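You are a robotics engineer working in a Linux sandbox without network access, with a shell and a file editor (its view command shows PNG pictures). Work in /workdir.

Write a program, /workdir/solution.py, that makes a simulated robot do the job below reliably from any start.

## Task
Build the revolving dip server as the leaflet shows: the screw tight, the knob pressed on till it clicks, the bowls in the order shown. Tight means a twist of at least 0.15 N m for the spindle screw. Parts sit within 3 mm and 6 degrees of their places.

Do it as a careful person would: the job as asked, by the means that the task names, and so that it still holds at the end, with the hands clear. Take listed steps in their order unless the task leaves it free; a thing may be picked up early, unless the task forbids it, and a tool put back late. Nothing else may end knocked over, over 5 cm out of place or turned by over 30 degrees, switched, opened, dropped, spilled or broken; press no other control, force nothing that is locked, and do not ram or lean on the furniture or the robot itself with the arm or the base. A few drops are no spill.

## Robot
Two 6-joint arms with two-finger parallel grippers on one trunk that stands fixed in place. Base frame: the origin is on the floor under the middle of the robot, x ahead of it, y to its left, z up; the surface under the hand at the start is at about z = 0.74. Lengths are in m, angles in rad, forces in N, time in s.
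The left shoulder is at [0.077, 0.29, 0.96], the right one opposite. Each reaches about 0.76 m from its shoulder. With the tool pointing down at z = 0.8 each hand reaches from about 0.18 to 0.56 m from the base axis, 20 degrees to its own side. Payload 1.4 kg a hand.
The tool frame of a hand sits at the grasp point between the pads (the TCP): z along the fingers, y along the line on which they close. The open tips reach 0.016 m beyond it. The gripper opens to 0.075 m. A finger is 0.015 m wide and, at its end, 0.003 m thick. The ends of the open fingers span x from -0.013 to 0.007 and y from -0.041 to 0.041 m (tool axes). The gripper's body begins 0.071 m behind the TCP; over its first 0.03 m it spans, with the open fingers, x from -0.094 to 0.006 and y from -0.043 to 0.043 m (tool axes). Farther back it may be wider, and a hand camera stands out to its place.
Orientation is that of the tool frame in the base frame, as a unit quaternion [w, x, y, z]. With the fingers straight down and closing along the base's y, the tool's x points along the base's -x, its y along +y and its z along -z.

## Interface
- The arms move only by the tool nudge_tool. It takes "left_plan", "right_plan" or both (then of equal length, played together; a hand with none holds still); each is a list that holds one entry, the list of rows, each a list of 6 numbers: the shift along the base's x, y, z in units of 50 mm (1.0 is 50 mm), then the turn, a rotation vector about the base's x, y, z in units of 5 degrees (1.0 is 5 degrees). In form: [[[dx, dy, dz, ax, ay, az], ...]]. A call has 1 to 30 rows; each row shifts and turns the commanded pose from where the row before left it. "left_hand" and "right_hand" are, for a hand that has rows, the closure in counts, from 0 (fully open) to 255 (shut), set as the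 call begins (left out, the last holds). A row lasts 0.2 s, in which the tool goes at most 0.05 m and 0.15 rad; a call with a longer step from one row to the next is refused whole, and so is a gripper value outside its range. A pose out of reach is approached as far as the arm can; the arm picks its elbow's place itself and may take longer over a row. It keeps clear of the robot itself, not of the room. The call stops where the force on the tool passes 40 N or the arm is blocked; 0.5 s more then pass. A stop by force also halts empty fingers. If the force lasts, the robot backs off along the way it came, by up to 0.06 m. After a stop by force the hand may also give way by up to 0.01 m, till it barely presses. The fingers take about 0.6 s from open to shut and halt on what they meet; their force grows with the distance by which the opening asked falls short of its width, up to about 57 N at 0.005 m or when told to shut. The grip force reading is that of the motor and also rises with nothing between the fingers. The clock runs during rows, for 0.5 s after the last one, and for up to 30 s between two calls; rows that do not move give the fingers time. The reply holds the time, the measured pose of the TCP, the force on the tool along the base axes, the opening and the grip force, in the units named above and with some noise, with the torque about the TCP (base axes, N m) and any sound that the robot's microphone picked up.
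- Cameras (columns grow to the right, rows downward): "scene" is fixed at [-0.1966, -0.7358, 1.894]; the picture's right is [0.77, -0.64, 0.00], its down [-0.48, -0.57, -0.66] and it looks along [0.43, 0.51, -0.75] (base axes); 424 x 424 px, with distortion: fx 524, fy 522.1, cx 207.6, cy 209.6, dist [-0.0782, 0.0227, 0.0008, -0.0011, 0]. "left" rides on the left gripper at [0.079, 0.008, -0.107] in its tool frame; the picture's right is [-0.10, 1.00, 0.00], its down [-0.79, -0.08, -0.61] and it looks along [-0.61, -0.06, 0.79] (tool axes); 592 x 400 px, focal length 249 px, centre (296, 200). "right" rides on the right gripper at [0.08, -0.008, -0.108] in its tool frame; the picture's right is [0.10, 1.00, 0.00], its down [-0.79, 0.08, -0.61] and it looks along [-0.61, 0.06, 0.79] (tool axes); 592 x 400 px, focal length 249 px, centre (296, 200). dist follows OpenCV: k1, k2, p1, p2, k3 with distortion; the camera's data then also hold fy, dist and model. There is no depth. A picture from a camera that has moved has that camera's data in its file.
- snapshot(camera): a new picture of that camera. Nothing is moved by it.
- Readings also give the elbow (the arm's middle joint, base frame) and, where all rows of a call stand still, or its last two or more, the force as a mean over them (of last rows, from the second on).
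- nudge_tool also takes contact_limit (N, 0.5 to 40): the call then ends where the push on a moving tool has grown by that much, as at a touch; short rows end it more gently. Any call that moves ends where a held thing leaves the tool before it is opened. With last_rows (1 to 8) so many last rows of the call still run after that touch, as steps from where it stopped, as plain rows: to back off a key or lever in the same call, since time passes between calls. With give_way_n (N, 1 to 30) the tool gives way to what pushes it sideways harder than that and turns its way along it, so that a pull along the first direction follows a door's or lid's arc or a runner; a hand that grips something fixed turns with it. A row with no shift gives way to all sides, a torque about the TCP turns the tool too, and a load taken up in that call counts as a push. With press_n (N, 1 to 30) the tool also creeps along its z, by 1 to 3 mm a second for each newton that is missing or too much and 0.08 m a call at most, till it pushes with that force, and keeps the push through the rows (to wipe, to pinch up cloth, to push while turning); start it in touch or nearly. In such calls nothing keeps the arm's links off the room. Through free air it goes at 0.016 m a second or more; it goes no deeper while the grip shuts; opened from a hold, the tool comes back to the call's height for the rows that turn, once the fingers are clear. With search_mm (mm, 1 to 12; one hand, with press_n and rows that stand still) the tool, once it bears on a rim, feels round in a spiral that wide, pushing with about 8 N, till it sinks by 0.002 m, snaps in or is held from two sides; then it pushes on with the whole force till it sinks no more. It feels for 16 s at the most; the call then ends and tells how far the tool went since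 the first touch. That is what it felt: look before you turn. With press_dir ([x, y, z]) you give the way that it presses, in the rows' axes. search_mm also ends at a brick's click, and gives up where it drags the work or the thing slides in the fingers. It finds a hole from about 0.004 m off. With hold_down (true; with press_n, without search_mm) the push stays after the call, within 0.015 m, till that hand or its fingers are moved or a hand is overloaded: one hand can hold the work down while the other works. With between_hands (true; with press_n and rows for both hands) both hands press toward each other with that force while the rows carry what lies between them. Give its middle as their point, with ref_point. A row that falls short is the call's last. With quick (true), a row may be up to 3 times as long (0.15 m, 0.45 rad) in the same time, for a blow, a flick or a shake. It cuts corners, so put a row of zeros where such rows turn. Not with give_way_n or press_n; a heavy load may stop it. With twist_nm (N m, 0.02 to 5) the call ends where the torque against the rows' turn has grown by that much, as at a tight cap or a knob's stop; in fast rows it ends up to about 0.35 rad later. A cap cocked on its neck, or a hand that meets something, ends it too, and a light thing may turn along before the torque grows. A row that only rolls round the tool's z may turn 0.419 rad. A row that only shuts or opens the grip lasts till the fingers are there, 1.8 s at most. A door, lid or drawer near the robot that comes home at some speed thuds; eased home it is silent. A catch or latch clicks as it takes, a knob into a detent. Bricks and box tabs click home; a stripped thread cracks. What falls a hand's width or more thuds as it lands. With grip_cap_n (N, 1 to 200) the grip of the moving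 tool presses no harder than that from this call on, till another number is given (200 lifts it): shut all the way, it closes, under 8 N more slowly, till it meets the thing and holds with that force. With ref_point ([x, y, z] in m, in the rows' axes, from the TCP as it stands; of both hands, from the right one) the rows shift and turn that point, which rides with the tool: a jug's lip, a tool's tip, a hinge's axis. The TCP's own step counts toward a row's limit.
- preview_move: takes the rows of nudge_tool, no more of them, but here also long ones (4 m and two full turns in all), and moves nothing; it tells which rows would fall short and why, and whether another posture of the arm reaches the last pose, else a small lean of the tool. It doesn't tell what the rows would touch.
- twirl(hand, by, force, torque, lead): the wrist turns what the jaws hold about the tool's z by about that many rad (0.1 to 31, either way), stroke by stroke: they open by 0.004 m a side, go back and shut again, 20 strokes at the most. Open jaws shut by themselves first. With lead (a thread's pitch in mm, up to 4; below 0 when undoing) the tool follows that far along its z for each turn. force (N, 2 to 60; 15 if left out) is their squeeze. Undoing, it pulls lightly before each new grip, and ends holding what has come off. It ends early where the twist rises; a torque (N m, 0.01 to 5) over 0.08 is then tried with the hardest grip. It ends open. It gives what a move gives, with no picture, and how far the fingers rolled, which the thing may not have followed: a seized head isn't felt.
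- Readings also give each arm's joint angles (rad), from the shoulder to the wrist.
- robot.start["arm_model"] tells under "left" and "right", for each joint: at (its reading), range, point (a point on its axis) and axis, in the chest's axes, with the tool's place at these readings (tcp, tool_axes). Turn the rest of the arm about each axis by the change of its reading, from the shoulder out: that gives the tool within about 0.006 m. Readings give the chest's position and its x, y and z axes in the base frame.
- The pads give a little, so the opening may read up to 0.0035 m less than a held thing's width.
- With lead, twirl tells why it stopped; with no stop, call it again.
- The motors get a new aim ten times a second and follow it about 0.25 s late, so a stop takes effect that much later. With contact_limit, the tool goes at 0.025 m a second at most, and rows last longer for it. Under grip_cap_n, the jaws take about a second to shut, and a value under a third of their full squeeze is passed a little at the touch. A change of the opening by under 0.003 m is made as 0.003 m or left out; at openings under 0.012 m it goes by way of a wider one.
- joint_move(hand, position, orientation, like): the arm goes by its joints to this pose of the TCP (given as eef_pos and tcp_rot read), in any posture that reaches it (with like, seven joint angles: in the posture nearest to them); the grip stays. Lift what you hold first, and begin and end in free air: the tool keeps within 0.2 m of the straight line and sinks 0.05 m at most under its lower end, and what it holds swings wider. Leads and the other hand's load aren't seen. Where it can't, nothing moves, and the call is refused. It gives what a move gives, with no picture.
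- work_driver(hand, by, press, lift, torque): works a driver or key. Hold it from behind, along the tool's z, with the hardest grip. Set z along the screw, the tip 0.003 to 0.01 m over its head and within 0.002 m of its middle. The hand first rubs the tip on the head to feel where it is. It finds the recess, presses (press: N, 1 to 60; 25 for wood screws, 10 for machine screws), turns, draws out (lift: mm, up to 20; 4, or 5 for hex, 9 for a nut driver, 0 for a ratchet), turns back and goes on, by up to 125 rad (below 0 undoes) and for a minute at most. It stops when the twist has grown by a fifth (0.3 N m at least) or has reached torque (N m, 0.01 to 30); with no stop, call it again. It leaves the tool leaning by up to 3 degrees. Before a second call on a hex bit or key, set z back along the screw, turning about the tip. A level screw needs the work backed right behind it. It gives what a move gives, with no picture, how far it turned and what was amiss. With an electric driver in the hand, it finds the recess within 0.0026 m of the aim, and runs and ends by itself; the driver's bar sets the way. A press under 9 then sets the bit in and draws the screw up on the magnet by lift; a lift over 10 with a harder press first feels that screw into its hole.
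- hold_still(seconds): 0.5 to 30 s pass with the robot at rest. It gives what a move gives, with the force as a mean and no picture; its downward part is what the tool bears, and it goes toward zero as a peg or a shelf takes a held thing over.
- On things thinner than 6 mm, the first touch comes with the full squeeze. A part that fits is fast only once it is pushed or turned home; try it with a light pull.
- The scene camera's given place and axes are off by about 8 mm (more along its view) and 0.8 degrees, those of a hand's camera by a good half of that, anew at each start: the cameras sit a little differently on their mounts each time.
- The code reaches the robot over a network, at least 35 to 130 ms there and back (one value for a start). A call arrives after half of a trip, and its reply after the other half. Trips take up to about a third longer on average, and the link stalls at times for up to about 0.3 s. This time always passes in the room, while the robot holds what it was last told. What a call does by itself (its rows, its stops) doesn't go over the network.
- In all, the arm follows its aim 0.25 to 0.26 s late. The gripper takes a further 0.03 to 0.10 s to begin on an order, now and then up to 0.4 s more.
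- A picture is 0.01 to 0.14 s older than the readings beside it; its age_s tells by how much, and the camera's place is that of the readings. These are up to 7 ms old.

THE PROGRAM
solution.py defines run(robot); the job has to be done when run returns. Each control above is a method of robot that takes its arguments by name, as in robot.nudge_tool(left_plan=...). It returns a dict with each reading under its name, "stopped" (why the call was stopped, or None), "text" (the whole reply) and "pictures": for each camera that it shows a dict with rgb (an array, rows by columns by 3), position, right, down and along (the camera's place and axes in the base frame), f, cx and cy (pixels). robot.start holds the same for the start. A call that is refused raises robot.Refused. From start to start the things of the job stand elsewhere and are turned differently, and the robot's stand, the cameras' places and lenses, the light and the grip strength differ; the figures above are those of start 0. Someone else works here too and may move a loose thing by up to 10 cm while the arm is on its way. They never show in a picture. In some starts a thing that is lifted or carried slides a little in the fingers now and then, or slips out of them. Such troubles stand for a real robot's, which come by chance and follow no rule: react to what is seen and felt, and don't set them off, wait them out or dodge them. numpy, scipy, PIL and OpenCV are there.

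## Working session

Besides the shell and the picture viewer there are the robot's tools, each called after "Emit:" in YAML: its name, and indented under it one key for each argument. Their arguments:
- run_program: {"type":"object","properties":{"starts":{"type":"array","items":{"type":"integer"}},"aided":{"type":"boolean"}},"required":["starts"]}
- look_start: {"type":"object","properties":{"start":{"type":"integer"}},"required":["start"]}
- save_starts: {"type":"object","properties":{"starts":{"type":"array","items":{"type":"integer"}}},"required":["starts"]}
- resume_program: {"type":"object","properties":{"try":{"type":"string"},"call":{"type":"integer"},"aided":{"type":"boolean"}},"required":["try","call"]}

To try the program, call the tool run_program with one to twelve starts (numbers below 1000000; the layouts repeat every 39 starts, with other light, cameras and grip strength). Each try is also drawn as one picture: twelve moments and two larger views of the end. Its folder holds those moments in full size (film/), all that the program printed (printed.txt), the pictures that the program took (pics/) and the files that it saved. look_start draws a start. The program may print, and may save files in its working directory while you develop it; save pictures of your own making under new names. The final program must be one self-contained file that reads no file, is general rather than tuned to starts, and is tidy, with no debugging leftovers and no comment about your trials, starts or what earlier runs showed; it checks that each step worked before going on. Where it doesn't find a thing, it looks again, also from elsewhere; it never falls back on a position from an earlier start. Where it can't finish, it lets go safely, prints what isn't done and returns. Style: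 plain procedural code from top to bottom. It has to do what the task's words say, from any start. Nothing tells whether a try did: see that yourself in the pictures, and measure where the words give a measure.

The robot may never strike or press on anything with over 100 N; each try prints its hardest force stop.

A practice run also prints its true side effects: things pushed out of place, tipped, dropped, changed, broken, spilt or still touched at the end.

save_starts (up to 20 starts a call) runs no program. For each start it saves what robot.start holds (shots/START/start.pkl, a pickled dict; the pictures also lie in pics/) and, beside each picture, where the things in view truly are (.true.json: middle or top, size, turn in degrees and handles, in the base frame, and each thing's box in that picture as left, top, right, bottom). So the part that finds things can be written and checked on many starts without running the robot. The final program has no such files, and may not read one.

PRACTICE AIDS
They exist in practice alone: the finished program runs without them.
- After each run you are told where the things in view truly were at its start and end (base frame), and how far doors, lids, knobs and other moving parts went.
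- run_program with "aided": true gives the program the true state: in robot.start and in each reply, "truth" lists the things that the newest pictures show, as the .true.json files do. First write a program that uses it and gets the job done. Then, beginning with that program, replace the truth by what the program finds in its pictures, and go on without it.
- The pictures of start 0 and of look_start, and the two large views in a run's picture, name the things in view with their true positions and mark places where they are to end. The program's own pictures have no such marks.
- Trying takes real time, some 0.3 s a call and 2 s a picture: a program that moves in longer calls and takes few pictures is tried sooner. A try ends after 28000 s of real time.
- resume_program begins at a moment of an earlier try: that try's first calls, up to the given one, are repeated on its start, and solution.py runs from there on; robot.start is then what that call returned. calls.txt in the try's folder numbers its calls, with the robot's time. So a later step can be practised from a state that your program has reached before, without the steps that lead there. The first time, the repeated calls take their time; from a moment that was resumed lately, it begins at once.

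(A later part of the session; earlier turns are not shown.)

View /workdir/v/a.png

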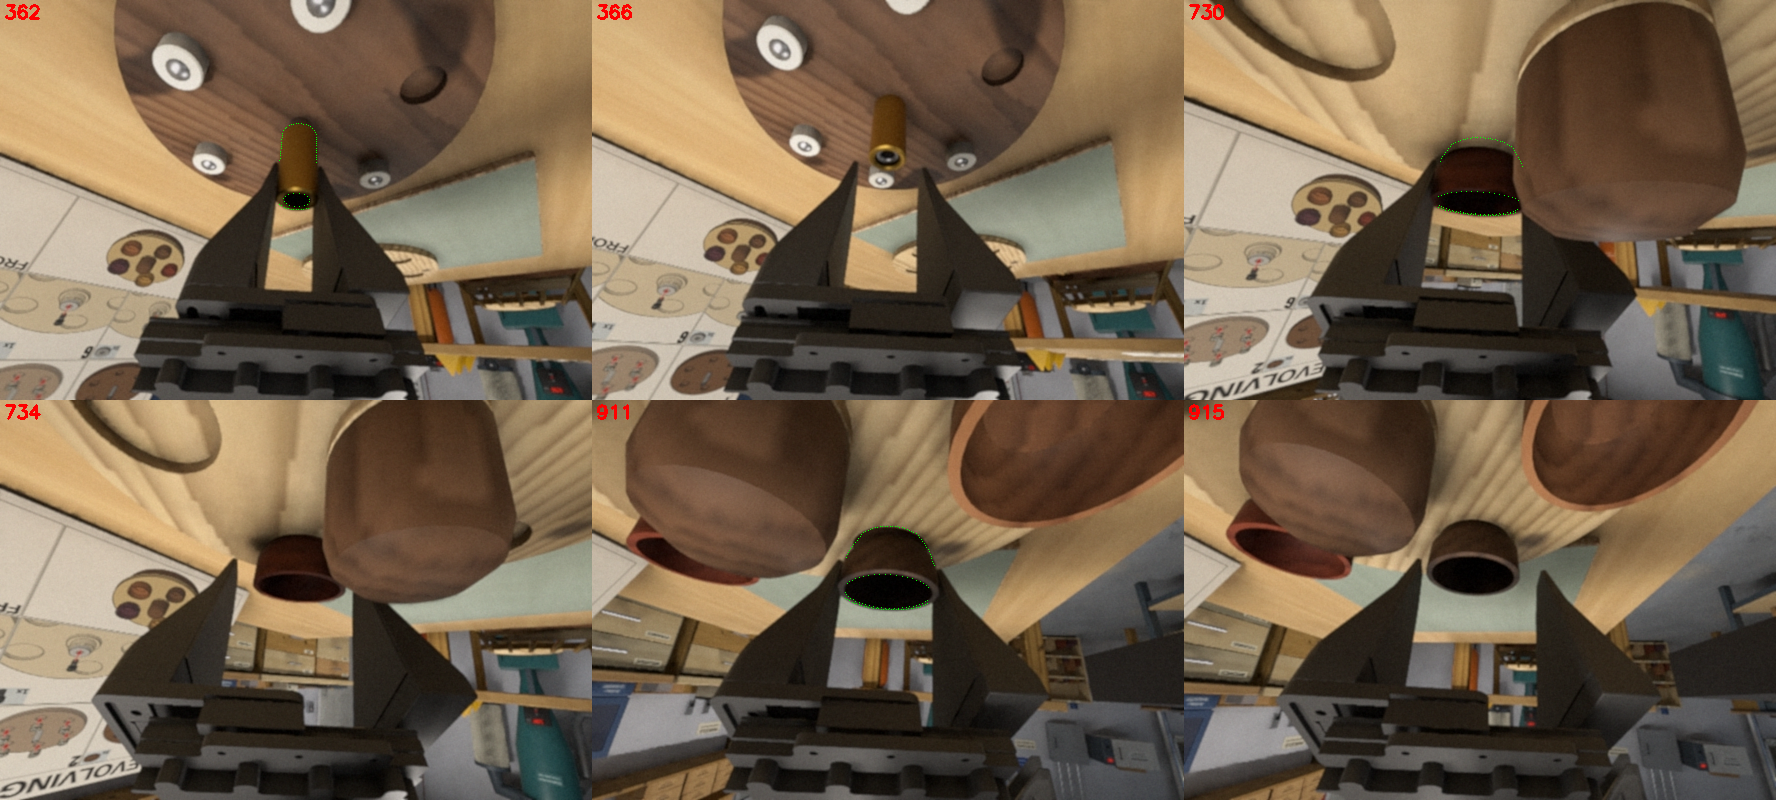

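```bash
cd /workdir && wc -l src/*.py | cut -c1-60 && cat build.sh && cat src/a_arm.py src/b_move.py
```

```text
   181 src/a_arm.py
   223 src/b_move.py
   182 src/c_see.py
   184 src/d_cal.py
    63 src/dev.py
    43 src/dev0.py
    35 src/dev1.py
   273 src/e_find.py
   222 src/f_plan.py
   221 src/g_act.py
   202 src/h_job.py
    34 src/kin.py
     1 src/state22.py
    13 src/x1.py
    56 src/x2.py
    66 src/x3.py
    85 src/x4.py
    13 src/x5.py
     1 src/xf.py
    56 src/xlib.py
  2154 total
#!/bin/bash
# usage: build.sh x1  -> dev build
cat src/[a-h]_*.py src/dev.py src/$1.py > solution.py; python3 -c "import solution"
"""Builds the revolving dip server: glides, bush, top, washer, screw, knob, bowls."""
from functools import lru_cache
from types import SimpleNamespace as Bag

import cv2
import numpy as np
from scipy.optimize import least_squares, linear_sum_assignment
from scipy.spatial.transform import Rotation

W = Bag()  # what the program knows about the robot and the table


class Unfinished(Exception):
    """A step could not be done."""


class Slipped(Exception):
    """The fingers of a hand have lost what they held."""


# ---------------------------------------------------------------- geometry

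UP = np.array([0.0, 0.0, 1.0])
DOWN = np.diag([-1.0, 1.0, -1.0])
DEG = np.pi / 180
TABLE, MAT = 0.740, 0.749


def turn(vector):
    return cv2.Rodrigues(np.asarray(vector, float))[0]


def turn_vector(R):
    return Rotation.from_matrix(R).as_rotvec()


def rx(a):
    c, s = np.cos(a), np.sin(a)
    return np.array([[1, 0, 0], [0, c, -s], [0, s, c]])


def ry(a):
    c, s = np.cos(a), np.sin(a)
    return np.array([[c, 0, s], [0, 1, 0], [-s, 0, c]])


def rz(a):
    c, s = np.cos(a), np.sin(a)
    return np.array([[c, -s, 0], [s, c, 0], [0, 0, 1]])


def norm(v):
    return float(np.linalg.norm(v))


def unit(v):
    return np.asarray(v, float) / max(norm(v), 1e-12)


def wrap(a, period=2 * np.pi):
    return (a + period / 2) % period - period / 2


def heading(a):
    return np.array([np.cos(a), np.sin(a), 0.0])


def at_height(p, z):
    return np.array([p[0], p[1], z])


def apart(p, q):
    return float(np.hypot(p[0] - q[0], p[1] - q[1]))


def attitude(yaw, tilt):
    """Tool axes with level jaws: the camera trails along yaw, the fingers lean forward by tilt."""
    return rz(yaw) @ ry(-tilt) @ DOWN


def angles_of(R):
    yaw = np.arctan2(-R[0, 1], R[1, 1])
    return yaw, np.arctan2(heading(yaw) @ R[:, 2], -R[2, 2])


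def lean_of(R):
    """How far a part's axis leans from upright, and which way."""
    return np.arccos(np.clip(R[2, 2], -1, 1)), np.arctan2(R[1, 2], R[0, 2])


# ---------------------------------------------------------------- arm model

SIDE = {"left": 1, "right": -1}
UPPER, FORE, BEND, WRIST, HAND, ASIDE = 0.264, 0.2522, 0.2402, 0.074, 0.166, 0.0444
JOINT_LOW = np.array([-2.0, -1.3, 0.55, -1.38, -1.35, -1.88])
JOINT_HIGH = np.array([2.0, 1.9, 2.9, 1.39, 1.35, 1.88])


def shoulder(hand):
    return np.array([0.06, 0.3 * SIDE[hand], 0.96])


def bearing(hand, p):
    d = p - shoulder(hand)
    return np.arctan2(d[1], d[0])


def forward(hand, q):
    """Tool pose at joint angles (yaw, shoulder, elbow, pitch, swing, roll)."""
    plane, fore = rz(q[0]), q[1] + q[2] - BEND
    pitch = plane @ ry(q[1] + q[2] + q[3] - np.pi)
    R = pitch @ rx(q[4]) @ rz(q[5]) @ DOWN
    wrist = [0.02 + UPPER * np.sin(q[1]) + FORE * np.sin(fore), 0, UPPER * np.cos(q[1]) + FORE * np.cos(fore)]
    return shoulder(hand) + plane @ wrist - WRIST * pitch[:, 2] + R @ [ASIDE, 0, HAND], R


def inverse(hand, p, R):
    """Joint angles for a tool pose; a stretched arm where the pose is too far."""
    w = p - R @ [ASIDE, 0, HAND] - shoulder(hand)
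    yaw = np.arctan2(w[1], w[0])
    M = rz(-yaw) @ R @ DOWN
    pitch = np.arctan2(M[0, 2], M[2, 2])
    r, z = np.hypot(w[0], w[1]) - 0.02 + WRIST * np.sin(pitch), w[2] + WRIST * np.cos(pitch)
    elbow = np.arccos(np.clip((r * r + z * z - UPPER ** 2 - FORE ** 2) / (2 * UPPER * FORE), -1, 1))
    lift = np.arctan2(r, z) - np.arctan2(FORE * np.sin(elbow), UPPER + FORE * np.cos(elbow))
    return np.array([yaw, lift, elbow + BEND, pitch + np.pi - lift - elbow - BEND,
                     -np.arcsin(np.clip(M[1, 2], -1, 1)), np.arctan2(M[1, 0], M[1, 1])])


def joint_error(q, model):
    """True less read joint angles: six offsets, and sag under the arm's weight."""
    pitch = np.sin(q[1] + q[2] + q[3] - np.pi)
    upper, fore = np.sin(q[1]) - 0.6, np.sin(q[1] + q[2] - BEND) - 0.9
    sag = model[6:10] * [upper + 0.5 * fore - 0.15 * pitch, fore - 0.3 * pitch, -pitch, -np.sin(q[4])]
    return model[:6] + np.r_[0, sag, 0]


def true_angles(hand, p, R):
    """Joint angles for a true tool pose, given the shift and lean of the arm's stand."""
    model = W.arm[hand].model
    lean = rx(model[19]) @ ry(model[20])
    return inverse(hand, shoulder(hand) + lean.T @ (p - model[16:19] - shoulder(hand)), lean.T @ R)


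def motor_angles(hand, p, R):
    """What the motors must read for the tool to be truly at this pose."""
    q = true_angles(hand, p, R)
    return q - joint_error(q, W.arm[hand].model)


def slack(hand, p, R):
    """How far the nearest joint is from its limit at this pose; below zero it is out of reach."""
    q = true_angles(hand, p, R)
    motors = q - joint_error(q, W.arm[hand].model)
    return min((motors - JOINT_LOW).min(), (JOINT_HIGH - motors).min(), q[2] - JOINT_LOW[2])


def read_angles(hand):
    a, s = W.reply[hand + "_joint angles"], SIDE[hand]
    return np.array([-s * a[0], a[1], a[3], a[4], s * (a[5] - np.pi / 2), s * a[6]])


def read_pose(hand):
    w, x, y, z = W.reply[hand + "_tcp_rot"]
    return np.array(W.reply[hand + "_eef_pos"]), Rotation.from_quat([x, y, z, w]).as_matrix()


def corrected(hand, q, p, R, model):
    """Carries a pose that was read at joint angles q over to where it truly is."""
    p0, R0 = forward(hand, q)
    p1, R1 = forward(hand, q + joint_error(q, model))
    lean = rx(model[19]) @ ry(model[20])
    return shoulder(hand) + model[16:19] + lean @ (p1 + R1 @ R0.T @ (p - p0) - shoulder(hand)), lean @ R1 @ R0.T @ R


def tool_pose(hand):
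    return corrected(hand, read_angles(hand), *read_pose(hand), W.arm[hand].model)


def opening(hand):
    return W.reply[hand + "_grip_width"]


# ---------------------------------------------------------------- maps of the table

CELL = 0.0025
GRID_X, GRID_Y = np.arange(0.1, 0.85, CELL), np.arange(-0.65, 0.72, CELL)


def cell(grid, points):
    """Values of a map of the table under points."""
    i = np.clip(((points[..., 0] - GRID_X[0]) / CELL + 0.5).astype(int), 0, len(GRID_X) - 1)
    j = np.clip(((points[..., 1] - GRID_Y[0]) / CELL + 0.5).astype(int), 0, len(GRID_Y) - 1)
    return grid[i, j]


def near(p, radius):
    return (GRID_X[:, None] - p[0]) ** 2 + (GRID_Y - p[1]) ** 2 < radius ** 2


def disc(radius, inner=-1.0):
    s = np.arange(-int(radius), int(radius) + 1)
    r = np.hypot(s[:, None], s)
    mask = ((r <= radius) & (r > inner)).astype(np.float32)
    return mask / mask.sum()


def average(values, kernel):
    return cv2.filter2D(values.astype(np.float32), -1, kernel, borderType=cv2.BORDER_CONSTANT)


def spread(grid, distance):
    """Each cell takes the highest value within a distance or, below zero, the lowest."""
    kernel = (disc(abs(distance) / CELL + 0.01) > 0).astype(np.uint8)
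    return (cv2.dilate if distance > 0 else cv2.erode)(grid.astype(np.float32), kernel)


def grown(mask, distance):
    return spread(mask, distance) > 0


def elbow_room(mask):
    """How far each cell of a mask is from the mask's edge."""
    return cv2.distanceTransform(np.pad(mask, 1).astype(np.uint8), cv2.DIST_L2, 5)[1:-1, 1:-1] * CELL


def circle(radius, z, count=36, x=0.0, y=0.0):
    a = (np.arange(count) + 0.5) * 2 * np.pi / count
    return np.c_[x + radius * np.cos(a), y + radius * np.sin(a), np.full(count, z)]


# ---------------------------------------------------------------- the hand's shape, in tool axes

FINGER_EDGES = [[(-4.8, 0, 15.8), (-17, 0, 3), (-55, 0, -39.5)], [(-4.8, 2.6, 15.8), (-17, 4, 3), (-55, 4, -39.5)],
                [(0, 0, 15.8), (5.8, 0, 15.8), (5.8, 0, -60)],
                [(0, 2.6, 15.8), (5.8, 2.6, 15.8), (5.6, 7.5, -10.7), (5.5, 21.5, -43.5), (6, 30, -62)]]
FINGER_POINTS = np.vstack([np.linspace(a, b, 2 + int(norm(np.subtract(a, b)) / 8))
                           for edge in FINGER_EDGES for a, b in zip(edge, edge[1:])]) / 1000
BODY_POINTS = np.vstack(
    [[(x, y, -0.064) for x in np.linspace(-0.098, 0.012, 9) for y in np.linspace(-0.048, 0.048, 7)],
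     [(x, y, z) for x in (-0.098, 0.014) for y in np.linspace(-0.05, 0.05, 7) for z in (-0.08, -0.1, -0.12)]]
    + [circle(r, z, 10, x) for r, z, x in ((0.012, -0.085, 0.079), (0.026, -0.1, 0.079), (0.026, -0.12, 0.085),
                                           (0.018, -0.105, 0.045), (0.045, -0.17, -0.044))])


@lru_cache(64)
def hand_points(width):
    finger = FINGER_POINTS + [0, width / 2, 0]
    return np.vstack([finger, finger * [1, -1, 1], BODY_POINTS])


# ---------------------------------------------------------------- motion

RUN_UP = np.array([0.022, 0.04, 0.04, -0.08, -0.025, 0])  # each joint comes from the side that a descent keeps
LAG = np.array([3, 14, 5, -7, -5, 0]) / 1000
STIFFNESS = np.array([80, 80, 80, 10, 10, 10])


def send(hand, rows, width=None, **options):
    """One nudge_tool call; rows are shifts in m and turns in rad."""
    arm = W.arm[hand]
    options[hand + "_plan"] = [[[float(v) for v in np.r_[r[:3] / 0.05, r[3:] / (5 * DEG)]] for r in rows]]
    if width is not None:
        options[hand + "_hand"] = int(round(255 * (1 - np.clip(width / 0.075, 0, 1))))
    W.reply = W.robot.nudge_tool(**options)
    if W.reply["stopped"] or "out of reach" in W.reply["text"]:
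        arm.command = read_pose(hand)
    else:
        for r in rows:
            arm.command = arm.command[0] + r[:3], turn(r[3:]) @ arm.command[1]
    if arm.held and opening(hand) < 0.4 * arm.held.width:
        raise Slipped(hand)
    return W.reply


def still(count):
    return [np.zeros(6)] * count


def rows_to(start, goal, pace):
    shift, spin = goal[0] - start[0], turn_vector(goal[1] @ start[1].T)
    count = int(max(1, np.ceil(norm(shift) / pace), np.ceil(norm(spin) / 0.125)))
    return [np.r_[shift, spin] / count] * count


def drive(hand, joints, pace=0.04, **options):
    """Commands the arm through sets of joint angles; False if it was stopped."""
    last, rows = W.arm[hand].command, []
    for q in joints:
        goal = forward(hand, np.clip(q, JOINT_LOW - 0.04, JOINT_HIGH + 0.03))
        rows += rows_to(last, goal, pace)
        last = goal
    return not any(send(hand, rows[i:i + 30], **options)["stopped"] for i in range(0, len(rows), 30))


def follow(hand, poses, pace=0.04, **options):
    """Moves the tool through true poses; False if it was stopped."""
    return drive(hand, [motor_angles(hand, p, R) + W.arm[hand].lag for p, R in poses], pace, **options)


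def sink(hand, depth, pace=0.004):
    """Lowers the tool straight down; False if it was stopped."""
    count = int(np.clip(np.ceil(abs(depth) / pace), 1, 30))
    return not send(hand, [np.r_[0, 0, -depth / count, 0, 0, 0]] * count)["stopped"]


def lower(hand, depth):
    """Lowers the tool in short stages till it has gone a depth or is held up."""
    start, stages = tool_pose(hand)[0][2], int(max(1, np.ceil(depth / 0.012)))
    for k in range(1, stages + 1):
        if not sink(hand, depth / stages) or start - tool_pose(hand)[0][2] < k * depth / stages - 0.006:
            break


def pulled_in(hand, p, R):
    """The place nearest to p, toward the shoulder or else away from it, that the tool reaches."""
    for back in np.r_[np.arange(0, 0.15, 0.004), -np.arange(0, 0.1, 0.004)]:
        q = p - back * heading(bearing(hand, p))
        if slack(hand, q, R) > -0.02:
            return q
    return p


def rise(hand, height):
    """Lifts the tool straight up, as far as its reach allows."""
    p, R = tool_pose(hand)
    return follow(hand, [(pulled_in(hand, p + s * height * UP, R), R) for s in (0.5, 1)], 0.009)


def arc(hand, start, goal, floor):
    """Poses on a way round the shoulder from one pose to another, no lower than floor."""
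    ends = []
    for p, R in (start, goal):
        yaw, tilt = angles_of(R)
        side = bearing(hand, p)
        ends.append(np.array([side, apart(p, shoulder(hand)), max(p[2], floor), wrap(yaw - side), tilt]))
    change = ends[1] - ends[0]
    length = norm(change[:3] * [max(ends[0][1], ends[1][1]), 1, 1])
    poses = []
    for s in np.linspace(0, 1, int(max(length / 0.034, norm([change[0] + change[3], change[4]]) / 0.115)) + 2):
        side, r, z, veer, tilt = ends[0] + s * change
        R = attitude(side + veer, tilt)
        poses.append((pulled_in(hand, at_height(shoulder(hand) + r * heading(side), z), R), R))
    return poses


def travel(hand, p, R):
    """Takes the tool to a pose, no higher than it must go to clear all things with what it holds."""
    arm, other = W.arm[hand], "left" if hand == "right" else "right"
    if not W.arm[other].parked:
        park(other)
    arm.parked = False
    points = hand_points(opening(hand))
    if arm.held:
        points = np.vstack([points, arm.held.p + arm.held.hull @ arm.held.R.T])
    heights = spread(relief(), 0.02) + 0.02
    for _ in range(3):
        start, floor = tool_pose(hand), 0.0
        way = arc(hand, start, (p, R), floor)
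        for place, axes in (pose for a, b in zip(way, way[1:]) for pose in (a, ((a[0] + b[0]) / 2, a[1]), b)):
            body = place + points @ axes.T
            floor = max(floor, place[2] + (cell(heights, body) - body[:, 2]).max())
        way = arc(hand, start, (p, R), floor)
        way = way[:1] * (1 + (floor > start[0][2] + 0.005)) + way[1:] + way[-1:] * int(floor > p[2] + 0.005)
        if follow(hand, way + [(pulled_in(hand, p, R), R)]):
            return
        rise(hand, 0.04)
    raise Unfinished(f"the {hand} arm is blocked")


def park(hand):
    W.arm["left"].parked = W.arm["right"].parked = True
    travel(hand, np.array([0.26, 0.41 * SIDE[hand], 0.96]), attitude(0.2 * SIDE[hand], 5 * DEG))
    W.arm[hand].parked = True


def approach(hand, p, R, within):
    """Comes to a pose from above, always the same way, and learns by how much the joints lag."""
    arm, q = W.arm[hand], motor_angles(hand, p, R)
    for gain in (0.9, 0.6, 0.6):
        if not drive(hand, [q + arm.lag - s * RUN_UP for s in (1, 1, 0.65, 0.3, 0, 0)]):
            return False
        lag = arm.lag + gain * (q - inverse(hand, *read_pose(hand))) * [1, 1, 1, 1, 1, 0]
        arm.lag = np.clip(lag, -0.07, 0.07)
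        miss = tool_pose(hand)[0] - p
        note('   approach', (rz(bearing(hand, p)).T @ miss * 1e3).round(1))  #D
        if norm(miss * [1, 1, 0.35]) < within:
            break
    return True


def press(hand, forces):
    """Pushes straight down with rising force till a click is heard, then eases off; True on a click."""
    rest, q = inverse(hand, *W.arm[hand].command), read_angles(hand)
    lever = np.array([forward(hand, q + dq)[0][2] - forward(hand, q)[0][2] for dq in 1e-4 * np.eye(6)]) / 1e-4
    heard = False
    for force in forces:
        moving = drive(hand, [rest - force * lever / STIFFNESS] * 2, 0.005)
        heard = any("heard" in line and ("snap" in line or "click" in line) for line in W.reply["text"].splitlines())
        st(hand, 'press %d' % force)  #D
        if heard or not moving:
            break
    drive(hand, [rest] * 2, 0.01)
    return heard
```

```bash
cd /workdir && cat src/c_see.py src/d_cal.py
```

```text
# ---------------------------------------------------------------- pictures and outlines

FINGER = np.array([[-55.1, 2.6, -39.5], [-17.1, 0.1, 3.0], [-4.8, 0, 15.9], [5.8, 0, 15.7], [5.8, 2.6, 15.7],
                   [5.6, 7.5, -10.7], [5.5, 21.5, -43.5]]) / 1000
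FINGER_ROOT = np.array([[6, 30, -62], [6, 0, -66], [-75, 0, -66]]) / 1000


def place_camera(view, model):
    """True pose of the camera in a view."""
    p, R = corrected(view.hand, view.q, *view.tool, model)
    return p + R @ (view.mount[0] + model[10:13]), R @ turn(model[13:16]) @ view.mount[1]


def look(hand):
    """Takes a picture with a hand's camera."""
    send(hand, still(1))
    picture = W.robot.snapshot(camera=hand)["pictures"][hand]
    p, R = read_pose(hand)
    axes = np.array([picture["right"], picture["down"], picture["along"]]).T
    view = Bag(hand=hand, q=read_angles(hand), tool=(p, R), width=opening(hand), rgb=picture["rgb"], f=picture["f"],
               mount=(R.T @ (picture["position"] - p), R.T @ axes),
               centre=np.array([picture["cx"] - 0.5, picture["cy"] - 0.5]))
    develop(view)
    return view


def develop(view):
    """Adds to a view its true camera pose, smoothed pictures and the mask of the hand's own parts."""
    model = W.arm[view.hand].model
    view.eye = place_camera(view, model)
    view.grip = corrected(view.hand, view.q, *view.tool, model)
    view.image = cv2.GaussianBlur(np.sqrt(view.rgb.astype(np.float32) / 255), (0, 0), 0.6)
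    view.soft = cv2.GaussianBlur(view.image, (0, 0), 1.0)
    view.hidden = np.zeros(view.rgb.shape[:2], np.uint8)
    view.hidden[275:] = 1
    for side in (-1, 1):
        points = (np.vstack([FINGER, FINGER_ROOT]) + [0, view.width / 2, 0]) * [1, side, 1]
        uv = project(view, view.grip[0] + points @ view.grip[1].T)
        for part in (uv[[0, 1, 2, 3, 4, 5, 8, 9]], uv[[0, 5, 6, 7, 8, 9]]):
            cv2.fillConvexPoly(view.hidden, cv2.convexHull(np.round(part).astype(np.int32)), 1)
    view.hidden = cv2.dilate(view.hidden, np.ones((7, 7), np.uint8))


def project(view, points, eye=None):
    p, R = view.eye if eye is None else eye
    d = (points - p) @ R
    return view.centre + view.f * d[..., :2] / np.maximum(d[..., 2:], 1e-3)


def on_plane(view, uv, z):
    """Where the rays of pixels meet a level plane."""
    xy = (np.asarray(uv, float) - view.centre) / view.f
    ray = np.concatenate([xy, np.ones_like(xy[..., :1])], -1) @ view.eye[1].T
    return view.eye[0] + ray * (z - view.eye[0][2]) / np.minimum(ray[..., 2:], -1e-3)


def sample(image, uv, method=cv2.INTER_LINEAR):
    grid = np.clip(uv, -9, 999).astype(np.float32).reshape(-1, uv.shape[-2], 2)
    out = cv2.remap(image, grid, None, method, borderMode=cv2.BORDER_REPLICATE)
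    return out.reshape(uv.shape[:-1] + image.shape[2:])


def visible(view, uv):
    height, width = view.hidden.shape
    inside = (uv[..., 0] > 2) & (uv[..., 0] < width - 3) & (uv[..., 1] > 2) & (uv[..., 1] < height - 3)
    return inside & (sample(view.hidden, uv, cv2.INTER_NEAREST) == 0)


def find_edges(image, uv, normal, polarity, reach):
    """Offset along each normal, in pixels, of the best edge nearby, and its strength."""
    s = np.arange(-reach - 1, reach + 1.01, 0.5)
    line = sample(image, uv[:, None] + s[:, None] * normal[:, None], cv2.INTER_CUBIC)
    step = line[:, 2:] - line[:, :-2]
    strength = np.linalg.norm(step, axis=2) * (step.sum(2) * polarity[:, None] >= 0)
    s, row = s[1:-1], np.arange(len(uv))
    k = np.argmax((strength * np.exp(-0.5 * (s / reach) ** 2))[:, 1:-1], 1) + 1
    a, b, c = strength[row, k - 1], strength[row, k], strength[row, k + 1]
    return s[k] + 0.5 * np.clip(0.5 * (a - c) / np.minimum(a - 2 * b + c, -1e-9), -1, 1), b


def silhouette(view, profile, pose):
    """Corners of the outline of a convex turned body, given as (radius, height) pairs."""
    points = pose[0] + np.vstack([circle(r, z, 48) for r, z in profile]) @ pose[1].T
    return points[cv2.convexHull(project(view, points).astype(np.float32), returnPoints=False)[:, 0]]


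def covered(uv, corners):
    """Which pixels lie inside a convex outline, or within a pixel of it."""
    along = np.roll(corners, -1, 0) - corners
    normal = np.c_[along[:, 1], -along[:, 0]] / np.maximum(np.linalg.norm(along, axis=1), 1e-9)[:, None]
    return (np.einsum("ijk,jk->ij", uv[:, None] - corners, normal) < 1).all(1)


def outline(view, shape, pose):
    """Points on the edges that a part shows at a pose, their normals in the picture, and their polarity.

    A shape has bodies (convex profiles, the foremost first) and rings (x, y, radius, z, polarity, behind):
    circles on faces that look along its axis, which the bodies hide if behind is set. It may be sunk by some depth.
    """
    corners = [silhouette(view, profile, pose) for profile in shape.bodies]
    hulls = [project(view, c) for c in corners]
    points, tangents, signs = [np.zeros((0, 3))], [np.zeros((0, 3))], [np.zeros(0)]
    for i, (c, hull) in enumerate(zip(corners, hulls)):
        length = np.r_[0, np.cumsum(np.linalg.norm(np.roll(hull, -1, 0) - hull, axis=1))]
        s = np.linspace(0, length[-1], int(np.clip(length[-1] / 2.5, 16, 130)), endpoint=False)
        k = np.searchsorted(length, s, "right") - 1
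        along = (np.roll(c, -1, 0) - c)[k]
        p = c[k] + along * ((s - length[k]) / (length[k + 1] - length[k]))[:, None]
        keep = np.ones(len(p), bool)
        for other in hulls[:i] + hulls[i + 1:]:
            keep &= ~covered(project(view, p), other)
        points.append(p[keep]), tangents.append(along[keep]), signs.append(np.full(keep.sum(), shape.polarity))
    for x, y, radius, z, polarity, behind in shape.rings:
        facing = 1 if z > 0 else -1
        if facing * ((view.eye[0] - pose[0]) @ pose[1][:, 2] - z) < 0.015:
            continue
        p = pose[0] + circle(radius, z, int(np.clip(radius * 2400, 14, 120)), x, y) @ pose[1].T
        keep = np.ones(len(p), bool)
        for hull in hulls if behind else []:
            keep &= ~covered(project(view, p), hull)
        along = facing * (np.roll(p, 1, 0) - np.roll(p, -1, 0))
        points.append(p[keep]), tangents.append(along[keep]), signs.append(np.full(keep.sum(), polarity))
    points, tangents = np.vstack(points), np.vstack(tangents)
    uv = project(view, points)
    t = project(view, points + 0.01 * tangents) - uv
    normal = np.c_[t[:, 1], -t[:, 0]] / np.maximum(np.linalg.norm(t, axis=1), 1e-9)[:, None]
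    keep = visible(view, uv) if len(uv) else np.zeros(0, bool)
    keep &= (points - pose[0]) @ pose[1][:, 2] > getattr(shape, "sunk", -1)
    return points[keep], normal[keep], np.concatenate(signs)[keep]


def edge_jacobian(view, points, normal, pivot):
    """Pixels along the normals for each m of shift and each rad of turn about the pivot."""
    d = (points - view.eye[0]) @ view.eye[1]
    pull = np.c_[normal, -(normal * d[:, :2]).sum(1) / d[:, 2]] * view.f / d[:, 2:] @ view.eye[1].T
    return np.c_[pull, np.cross(points - pivot, pull)]


def fit(view, shape, pose, doubt, reaches=(4, 3, 2, 2, 1.5)):
    """Moves a part's outline onto the picture's edges. Doubt: how far the given pose may be off, by axis."""
    p, R = pose
    prior = 1 / np.asarray(doubt, float) ** 2
    for reach in reaches:
        points, normal, polarity = outline(view, shape, (p, R))
        if len(points) < 10:
            return Bag(p=pose[0], R=pose[1], score=0.0, count=0, spread=np.asarray(doubt, float))
        offset, strength = find_edges(view.image, project(view, points), normal, polarity, reach)
        J = edge_jacobian(view, points, normal, p)
        moved, step = np.r_[p - pose[0], turn_vector(R @ pose[1].T)], np.zeros(6)
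        for scale in (reach, reach / 2, reach / 4, reach / 5):
            weight = np.clip(strength / 0.04, 0, 1) / (1 + ((offset - J @ step) / scale) ** 2) / (0.4 * reach) ** 2
            H = (J.T * weight) @ J + np.diag(prior)
            step = np.linalg.solve(H, (J.T * weight) @ offset - prior * moved)
        p, R = p + step[:3], turn(step[3:]) @ R
    agree = (abs(offset - J @ step) < 0.7) & (strength > 0.015)
    return Bag(p=p, R=R, score=float(agree.mean()), count=int(agree.sum()), spread=np.sqrt(np.diag(np.linalg.inv(H))))


def edge_match(view, shape, pose, shifts):
    """For each shift of a part, how well its outline lies on edges of the picture."""
    points, normal, polarity = outline(view, shape, pose)
    if len(points) < 10:
        return np.zeros(len(shifts))
    uv = project(view, points + shifts[:, None])
    step = sample(view.soft, uv + normal) - sample(view.soft, uv - normal)
    strength = np.linalg.norm(step, axis=2) * (step.sum(2) * polarity >= 0)
    return (np.sqrt(np.minimum(strength, 0.15)) * visible(view, uv)).mean(1)


def lattice(span, pitch, heights=(0.0,)):
    s = np.arange(-span, span + pitch / 2, pitch)
    return np.stack(np.meshgrid(s, s, heights), -1).reshape(-1, 3)


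def plan_view(view, xs, ys, z):
    """The picture laid out on a level grid, and where on it the camera sees."""
    grid = np.stack(np.broadcast_arrays(xs[:, None], ys[None, :], z), -1)
    uv = project(view, grid)
    steep = np.linalg.norm(grid - view.eye[0], axis=2) < 2.3 * (view.eye[0][2] - z)
    return sample(view.rgb, uv).astype(np.float32) + 4, visible(view, uv) & steep


# ---------------------------------------------------------------- calibration on the server base

BASE_FACE, SPINDLE_TOP = 0.021, 0.064
POCKETS = [0.070 * heading(k * np.pi / 3) for k in range(6)]
BASE_RIM = Bag(bodies=[[(0.1, 0.0), (0.1, BASE_FACE)]], rings=[], polarity=1)
BASE_POCKETS = Bag(bodies=[], rings=[(p[0], p[1], 0.0112, BASE_FACE, 1, False) for p in POCKETS], polarity=1)
BASE = Bag(bodies=BASE_RIM.bodies, rings=BASE_POCKETS.rings + [(0, 0, 0.0068, SPINDLE_TOP, -1, False)], polarity=1)

# an arm's errors in mrad and mm: six joint offsets, four sags, the camera's mount (six), the stand's shift and lean
MODEL_MEAN = np.array([0, 8, 0, 0, 0, 0, 4, 5, 9, 6, 0, 0, 0, 0, 0, 0, 0, 0, 0, -1, -12]) / 1000
MODEL_DOUBT = np.array([15, 20, 20, 60, 25, 35, 7, 7, 9, 6, 4, 3, 4.5, 5, 5, 5, 15, 4, 5, 5, 8]) / 1000
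MOUNT = slice(10, 16)


def calibrate_mount(hand, view):
    """Finds how the camera sits on the hand from the outline of the open fingers."""
    points, tangents = [], []
    for side in (-1, 1):
        corners = (FINGER + [0, view.width / 2, 0]) * [1, side, 1]
        for a, b, count in zip(corners, corners[1:], (16, 6, 5, 2, 14, 14)):
            points += [a + (b - a) * (i + 0.5) / count for i in range(count)]
            tangents += [side * 1e-4 * unit(b - a)] * count
    points, tangents = np.array(points), np.array(tangents)

    def seen(x):
        eye = view.mount[0] + x[:3], turn(x[3:]) @ view.mount[1]
        uv = project(view, points, eye)
        t = project(view, points + tangents, eye) - uv
        return uv, np.c_[t[:, 1], -t[:, 0]] / np.linalg.norm(t, axis=1)[:, None]

    shifts = lattice(0.012, 0.001, np.arange(-0.012, 0.0121, 0.002))
    uv, normal = project(view, points - shifts[:, None], view.mount), seen(np.zeros(6))[1]
    light = cv2.GaussianBlur(np.log(view.image.sum(2) + 0.1), (0, 0), 1.5)
    contrast = np.clip(sample(light, uv + normal) - sample(light, uv - normal), -0.25, 0.25)
    x = np.r_[shifts[contrast.sum(1).argmax()], 0, 0, 0]
    for reach in (4, 3, 2, 2):
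        uv, normal = seen(x)
        offset, strength = find_edges(view.image, uv, normal, np.ones(len(uv)), reach)
        goal, weight = uv + offset[:, None] * normal, np.clip(strength / 0.1, 0, 1) / 0.4
        result = least_squares(lambda x: np.r_[((seen(x)[0] - goal) * normal).sum(1) * weight, x / MODEL_DOUBT[MOUNT]],
                               x, loss="soft_l1", x_scale=1e-3)
        x = result.x
    if np.mean((abs(offset) < 0.7) & (strength > 0.04)) < 0.7:
        return False
    arm = W.arm[hand]
    arm.mount, arm.mount_weight = x, np.linalg.cholesky(result.jac.T @ result.jac).T
    arm.model[MOUNT] = x
    develop(view)
    return True


def spot_base(view):
    """Rough place of the dark round base in a picture, or None."""
    xs, ys = np.arange(0.1, 0.85, 0.004), np.arange(-0.4, 0.5, 0.004)
    rgb, seen = plan_view(view, xs, ys, TABLE + BASE_FACE)
    if seen.sum() < 500:
        return None
    light = rgb.sum(2)
    brown = (light < 0.68 * np.percentile(light[seen], 80)) & (rgb[..., 0] > 1.1 * rgb[..., 1]) & seen
    core, collar = disc(22), disc(33, 28)
    share = average(seen, core)
    match = average(brown, core) / (share + 0.1) - average(brown, collar) / (average(seen, collar) + 0.1)
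    i, j = np.unravel_index(np.argmax(match), match.shape)
    return np.array([xs[i], ys[j], TABLE]) if match[i, j] > 0.55 else None


def fit_base(view, p, span=0.03):
    """Full pose of the empty base as this picture has it, or None."""
    shifts = lattice(span, 0.002, span * np.array([-0.7, -0.35, 0, 0.35, 0.7]))
    p = p + shifts[edge_match(view, BASE_RIM, (p, np.eye(3)), shifts).argmax()]
    rim = fit(view, BASE_RIM, (p, np.eye(3)), [0.02] * 3 + [span, span, 1e-3], (8, 6, 4, 3))
    shifts, yaws = lattice(0.006, 0.0015), np.arange(0, 60, 2) * DEG
    match = np.array([edge_match(view, BASE_POCKETS, (rim.p, rim.R @ rz(a)), shifts) for a in yaws])
    i, j = np.unravel_index(match.argmax(), match.shape)
    found = fit(view, BASE, (rim.p + shifts[j] / 2, rim.R @ rz(yaws[i])), [0.02] * 3 + [0.1] * 3, (6, 4, 3, 2, 2, 1.5))
    return found if found.score > 0.6 and found.count > 130 else None


def update_models():
    """Fits both arms' errors and the base's place to all sightings of the base and of landmarks."""
    def misfit(x):
        models, out = {"left": x[:21], "right": x[21:42]}, []
        for view, p, R in W.sightings:
            eye = place_camera(view, models[view.hand])
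            yaw = np.arctan2(*(eye[1] @ R)[1::-1, 0])
            out += [(eye[0] + eye[1] @ p - [x[42], x[43], TABLE]) / 0.001,
                    turn_vector(eye[1] @ R @ rz(wrap(yaw - x[44], np.pi / 3) - yaw)) / 0.004]
        views = {id(view): view for mark in W.landmarks for view, _, _ in mark}
        eyes = {key: place_camera(view, models[view.hand]) for key, view in views.items()}
        for mark in W.landmarks:
            rays = [(eyes[id(view)][0], eyes[id(view)][1] @ ray, z) for view, ray, z in mark]
            hits = np.array([p + d * (z - p[2]) / d[2] for p, d, z in rays])[:, :2]
            out.append((hits - hits.mean(0)).ravel() / 0.0015)
        for hand, model in models.items():
            out += [np.delete((model - MODEL_MEAN) / MODEL_DOUBT, MOUNT),
                    W.arm[hand].mount_weight @ (model[MOUNT] - W.arm[hand].mount)]
        return np.concatenate(out)

    start = np.r_[W.arm["left"].model, W.arm["right"].model, W.base[:2], W.base_yaw]
    x = least_squares(misfit, start, x_scale=0.01, max_nfev=10, loss="soft_l1", f_scale=3).x
    W.arm["left"].model, W.arm["right"].model = x[:21], x[21:42]
    W.base, W.base_yaw = at_height(x[42:44], TABLE), x[44]


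def add_sighting(view, found):
    p, R = view.eye
    W.sightings.append((view, R.T @ (found.p - p), R.T @ found.R))
    update_models()


def viewpoint(target, distance, yaw, tilt):
    """Tool pose that shows a point in the clear part of the picture, above the fingers."""
    R = attitude(yaw, tilt)
    return target - R @ (distance * np.array([-0.35, 0, 0.937]) + [0.079, 0, -0.107]), R


def overlook(hand, target, distance, veer=0.0, least_tilt=0.0):
    """Takes a picture of a point from as steeply above as the arm can, high over all things."""
    for back in (0, 0.03, -0.03, 0.06, -0.06, 0.1, 0.15, 0.2):
        aim = target - back * heading(bearing(hand, target))
        for tilt in np.arange(least_tilt, 36 * DEG, 5 * DEG):
            p, R = viewpoint(aim, distance, bearing(hand, target) + veer, tilt)
            p[2] = max(p[2], 0.89)
            if slack(hand, p, R) > 0 and p[0] > 0.17 and p[0] - 0.1 * R[0, 2] + 0.08 * R[0, 0] > 0.12:
                travel(hand, p, R)
                return look(hand)
    return None


def find_base():
    """Looks about with each hand in turn till the base is seen whole."""
    for x, y in ((0.46, 0.05), (0.58, 0.05), (0.36, 0.05), (0.5, 0.2), (0.5, -0.1)):
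        for hand in SIDE:
            target = np.array([x, y, TABLE])
            for _ in range(2):
                view = overlook(hand, target, 0.3)
                target = spot_base(view) if view else None
                found = fit_base(view, target) if target is not None else None
                if found:
                    W.base, W.base_yaw = found.p, np.arctan2(found.R[1, 0], found.R[0, 0])
                    add_sighting(view, found)
                    return hand
                if target is None:
                    break
    raise Unfinished("the server base was not found")


def calibrate_arm(hand, stations):
    """Looks at the base from several sides to learn where the hand truly is."""
    good = 0
    for distance, veer, tilt in stations:
        view = overlook(hand, W.base + 0.02 * UP, distance, veer * DEG, tilt * DEG)
        if view is None:
            continue
        known = sum(s[0].hand == hand for s in W.sightings) > 1
        guess = W.base if known else spot_base(view)
        found = fit_base(view, guess, 0.016 if known else 0.03) if guess is not None else None
        if found:
            add_sighting(view, found)
            good += 1
    if good < 2:
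        raise Unfinished(f"the {hand} arm could not be calibrated on the base")


def begin(robot):
    """Parks both hands and calibrates their cameras."""
    W.robot, W.reply, W.sightings, W.landmarks = robot, robot.start, [], []
    W.ground, W.loose, W.fitted = None, [], []
    W.arm = {hand: Bag(command=read_pose(hand), model=MODEL_MEAN.copy(), lag=LAG, held=None, parked=False,
                       mount=np.zeros(6), mount_weight=np.diag(1 / MODEL_DOUBT[MOUNT])) for hand in SIDE}
    for hand in SIDE:
        W.reply = robot.joint_move(hand=hand, position=robot.start[hand + "_eef_pos"], orientation=robot.start[hand + "_tcp_rot"],
                                   like=robot.start[hand + "_joint angles"])
    for hand in SIDE:
        park(hand)
    for hand in SIDE:
        for x in (0.42, 0.5, 0.36):
            view = overlook(hand, np.array([x, 0.3 * SIDE[hand], TABLE]), 0.3)
            if view and calibrate_mount(hand, view):
                break
        else:
            raise Unfinished(f"the {hand} fingers were not made out")
```

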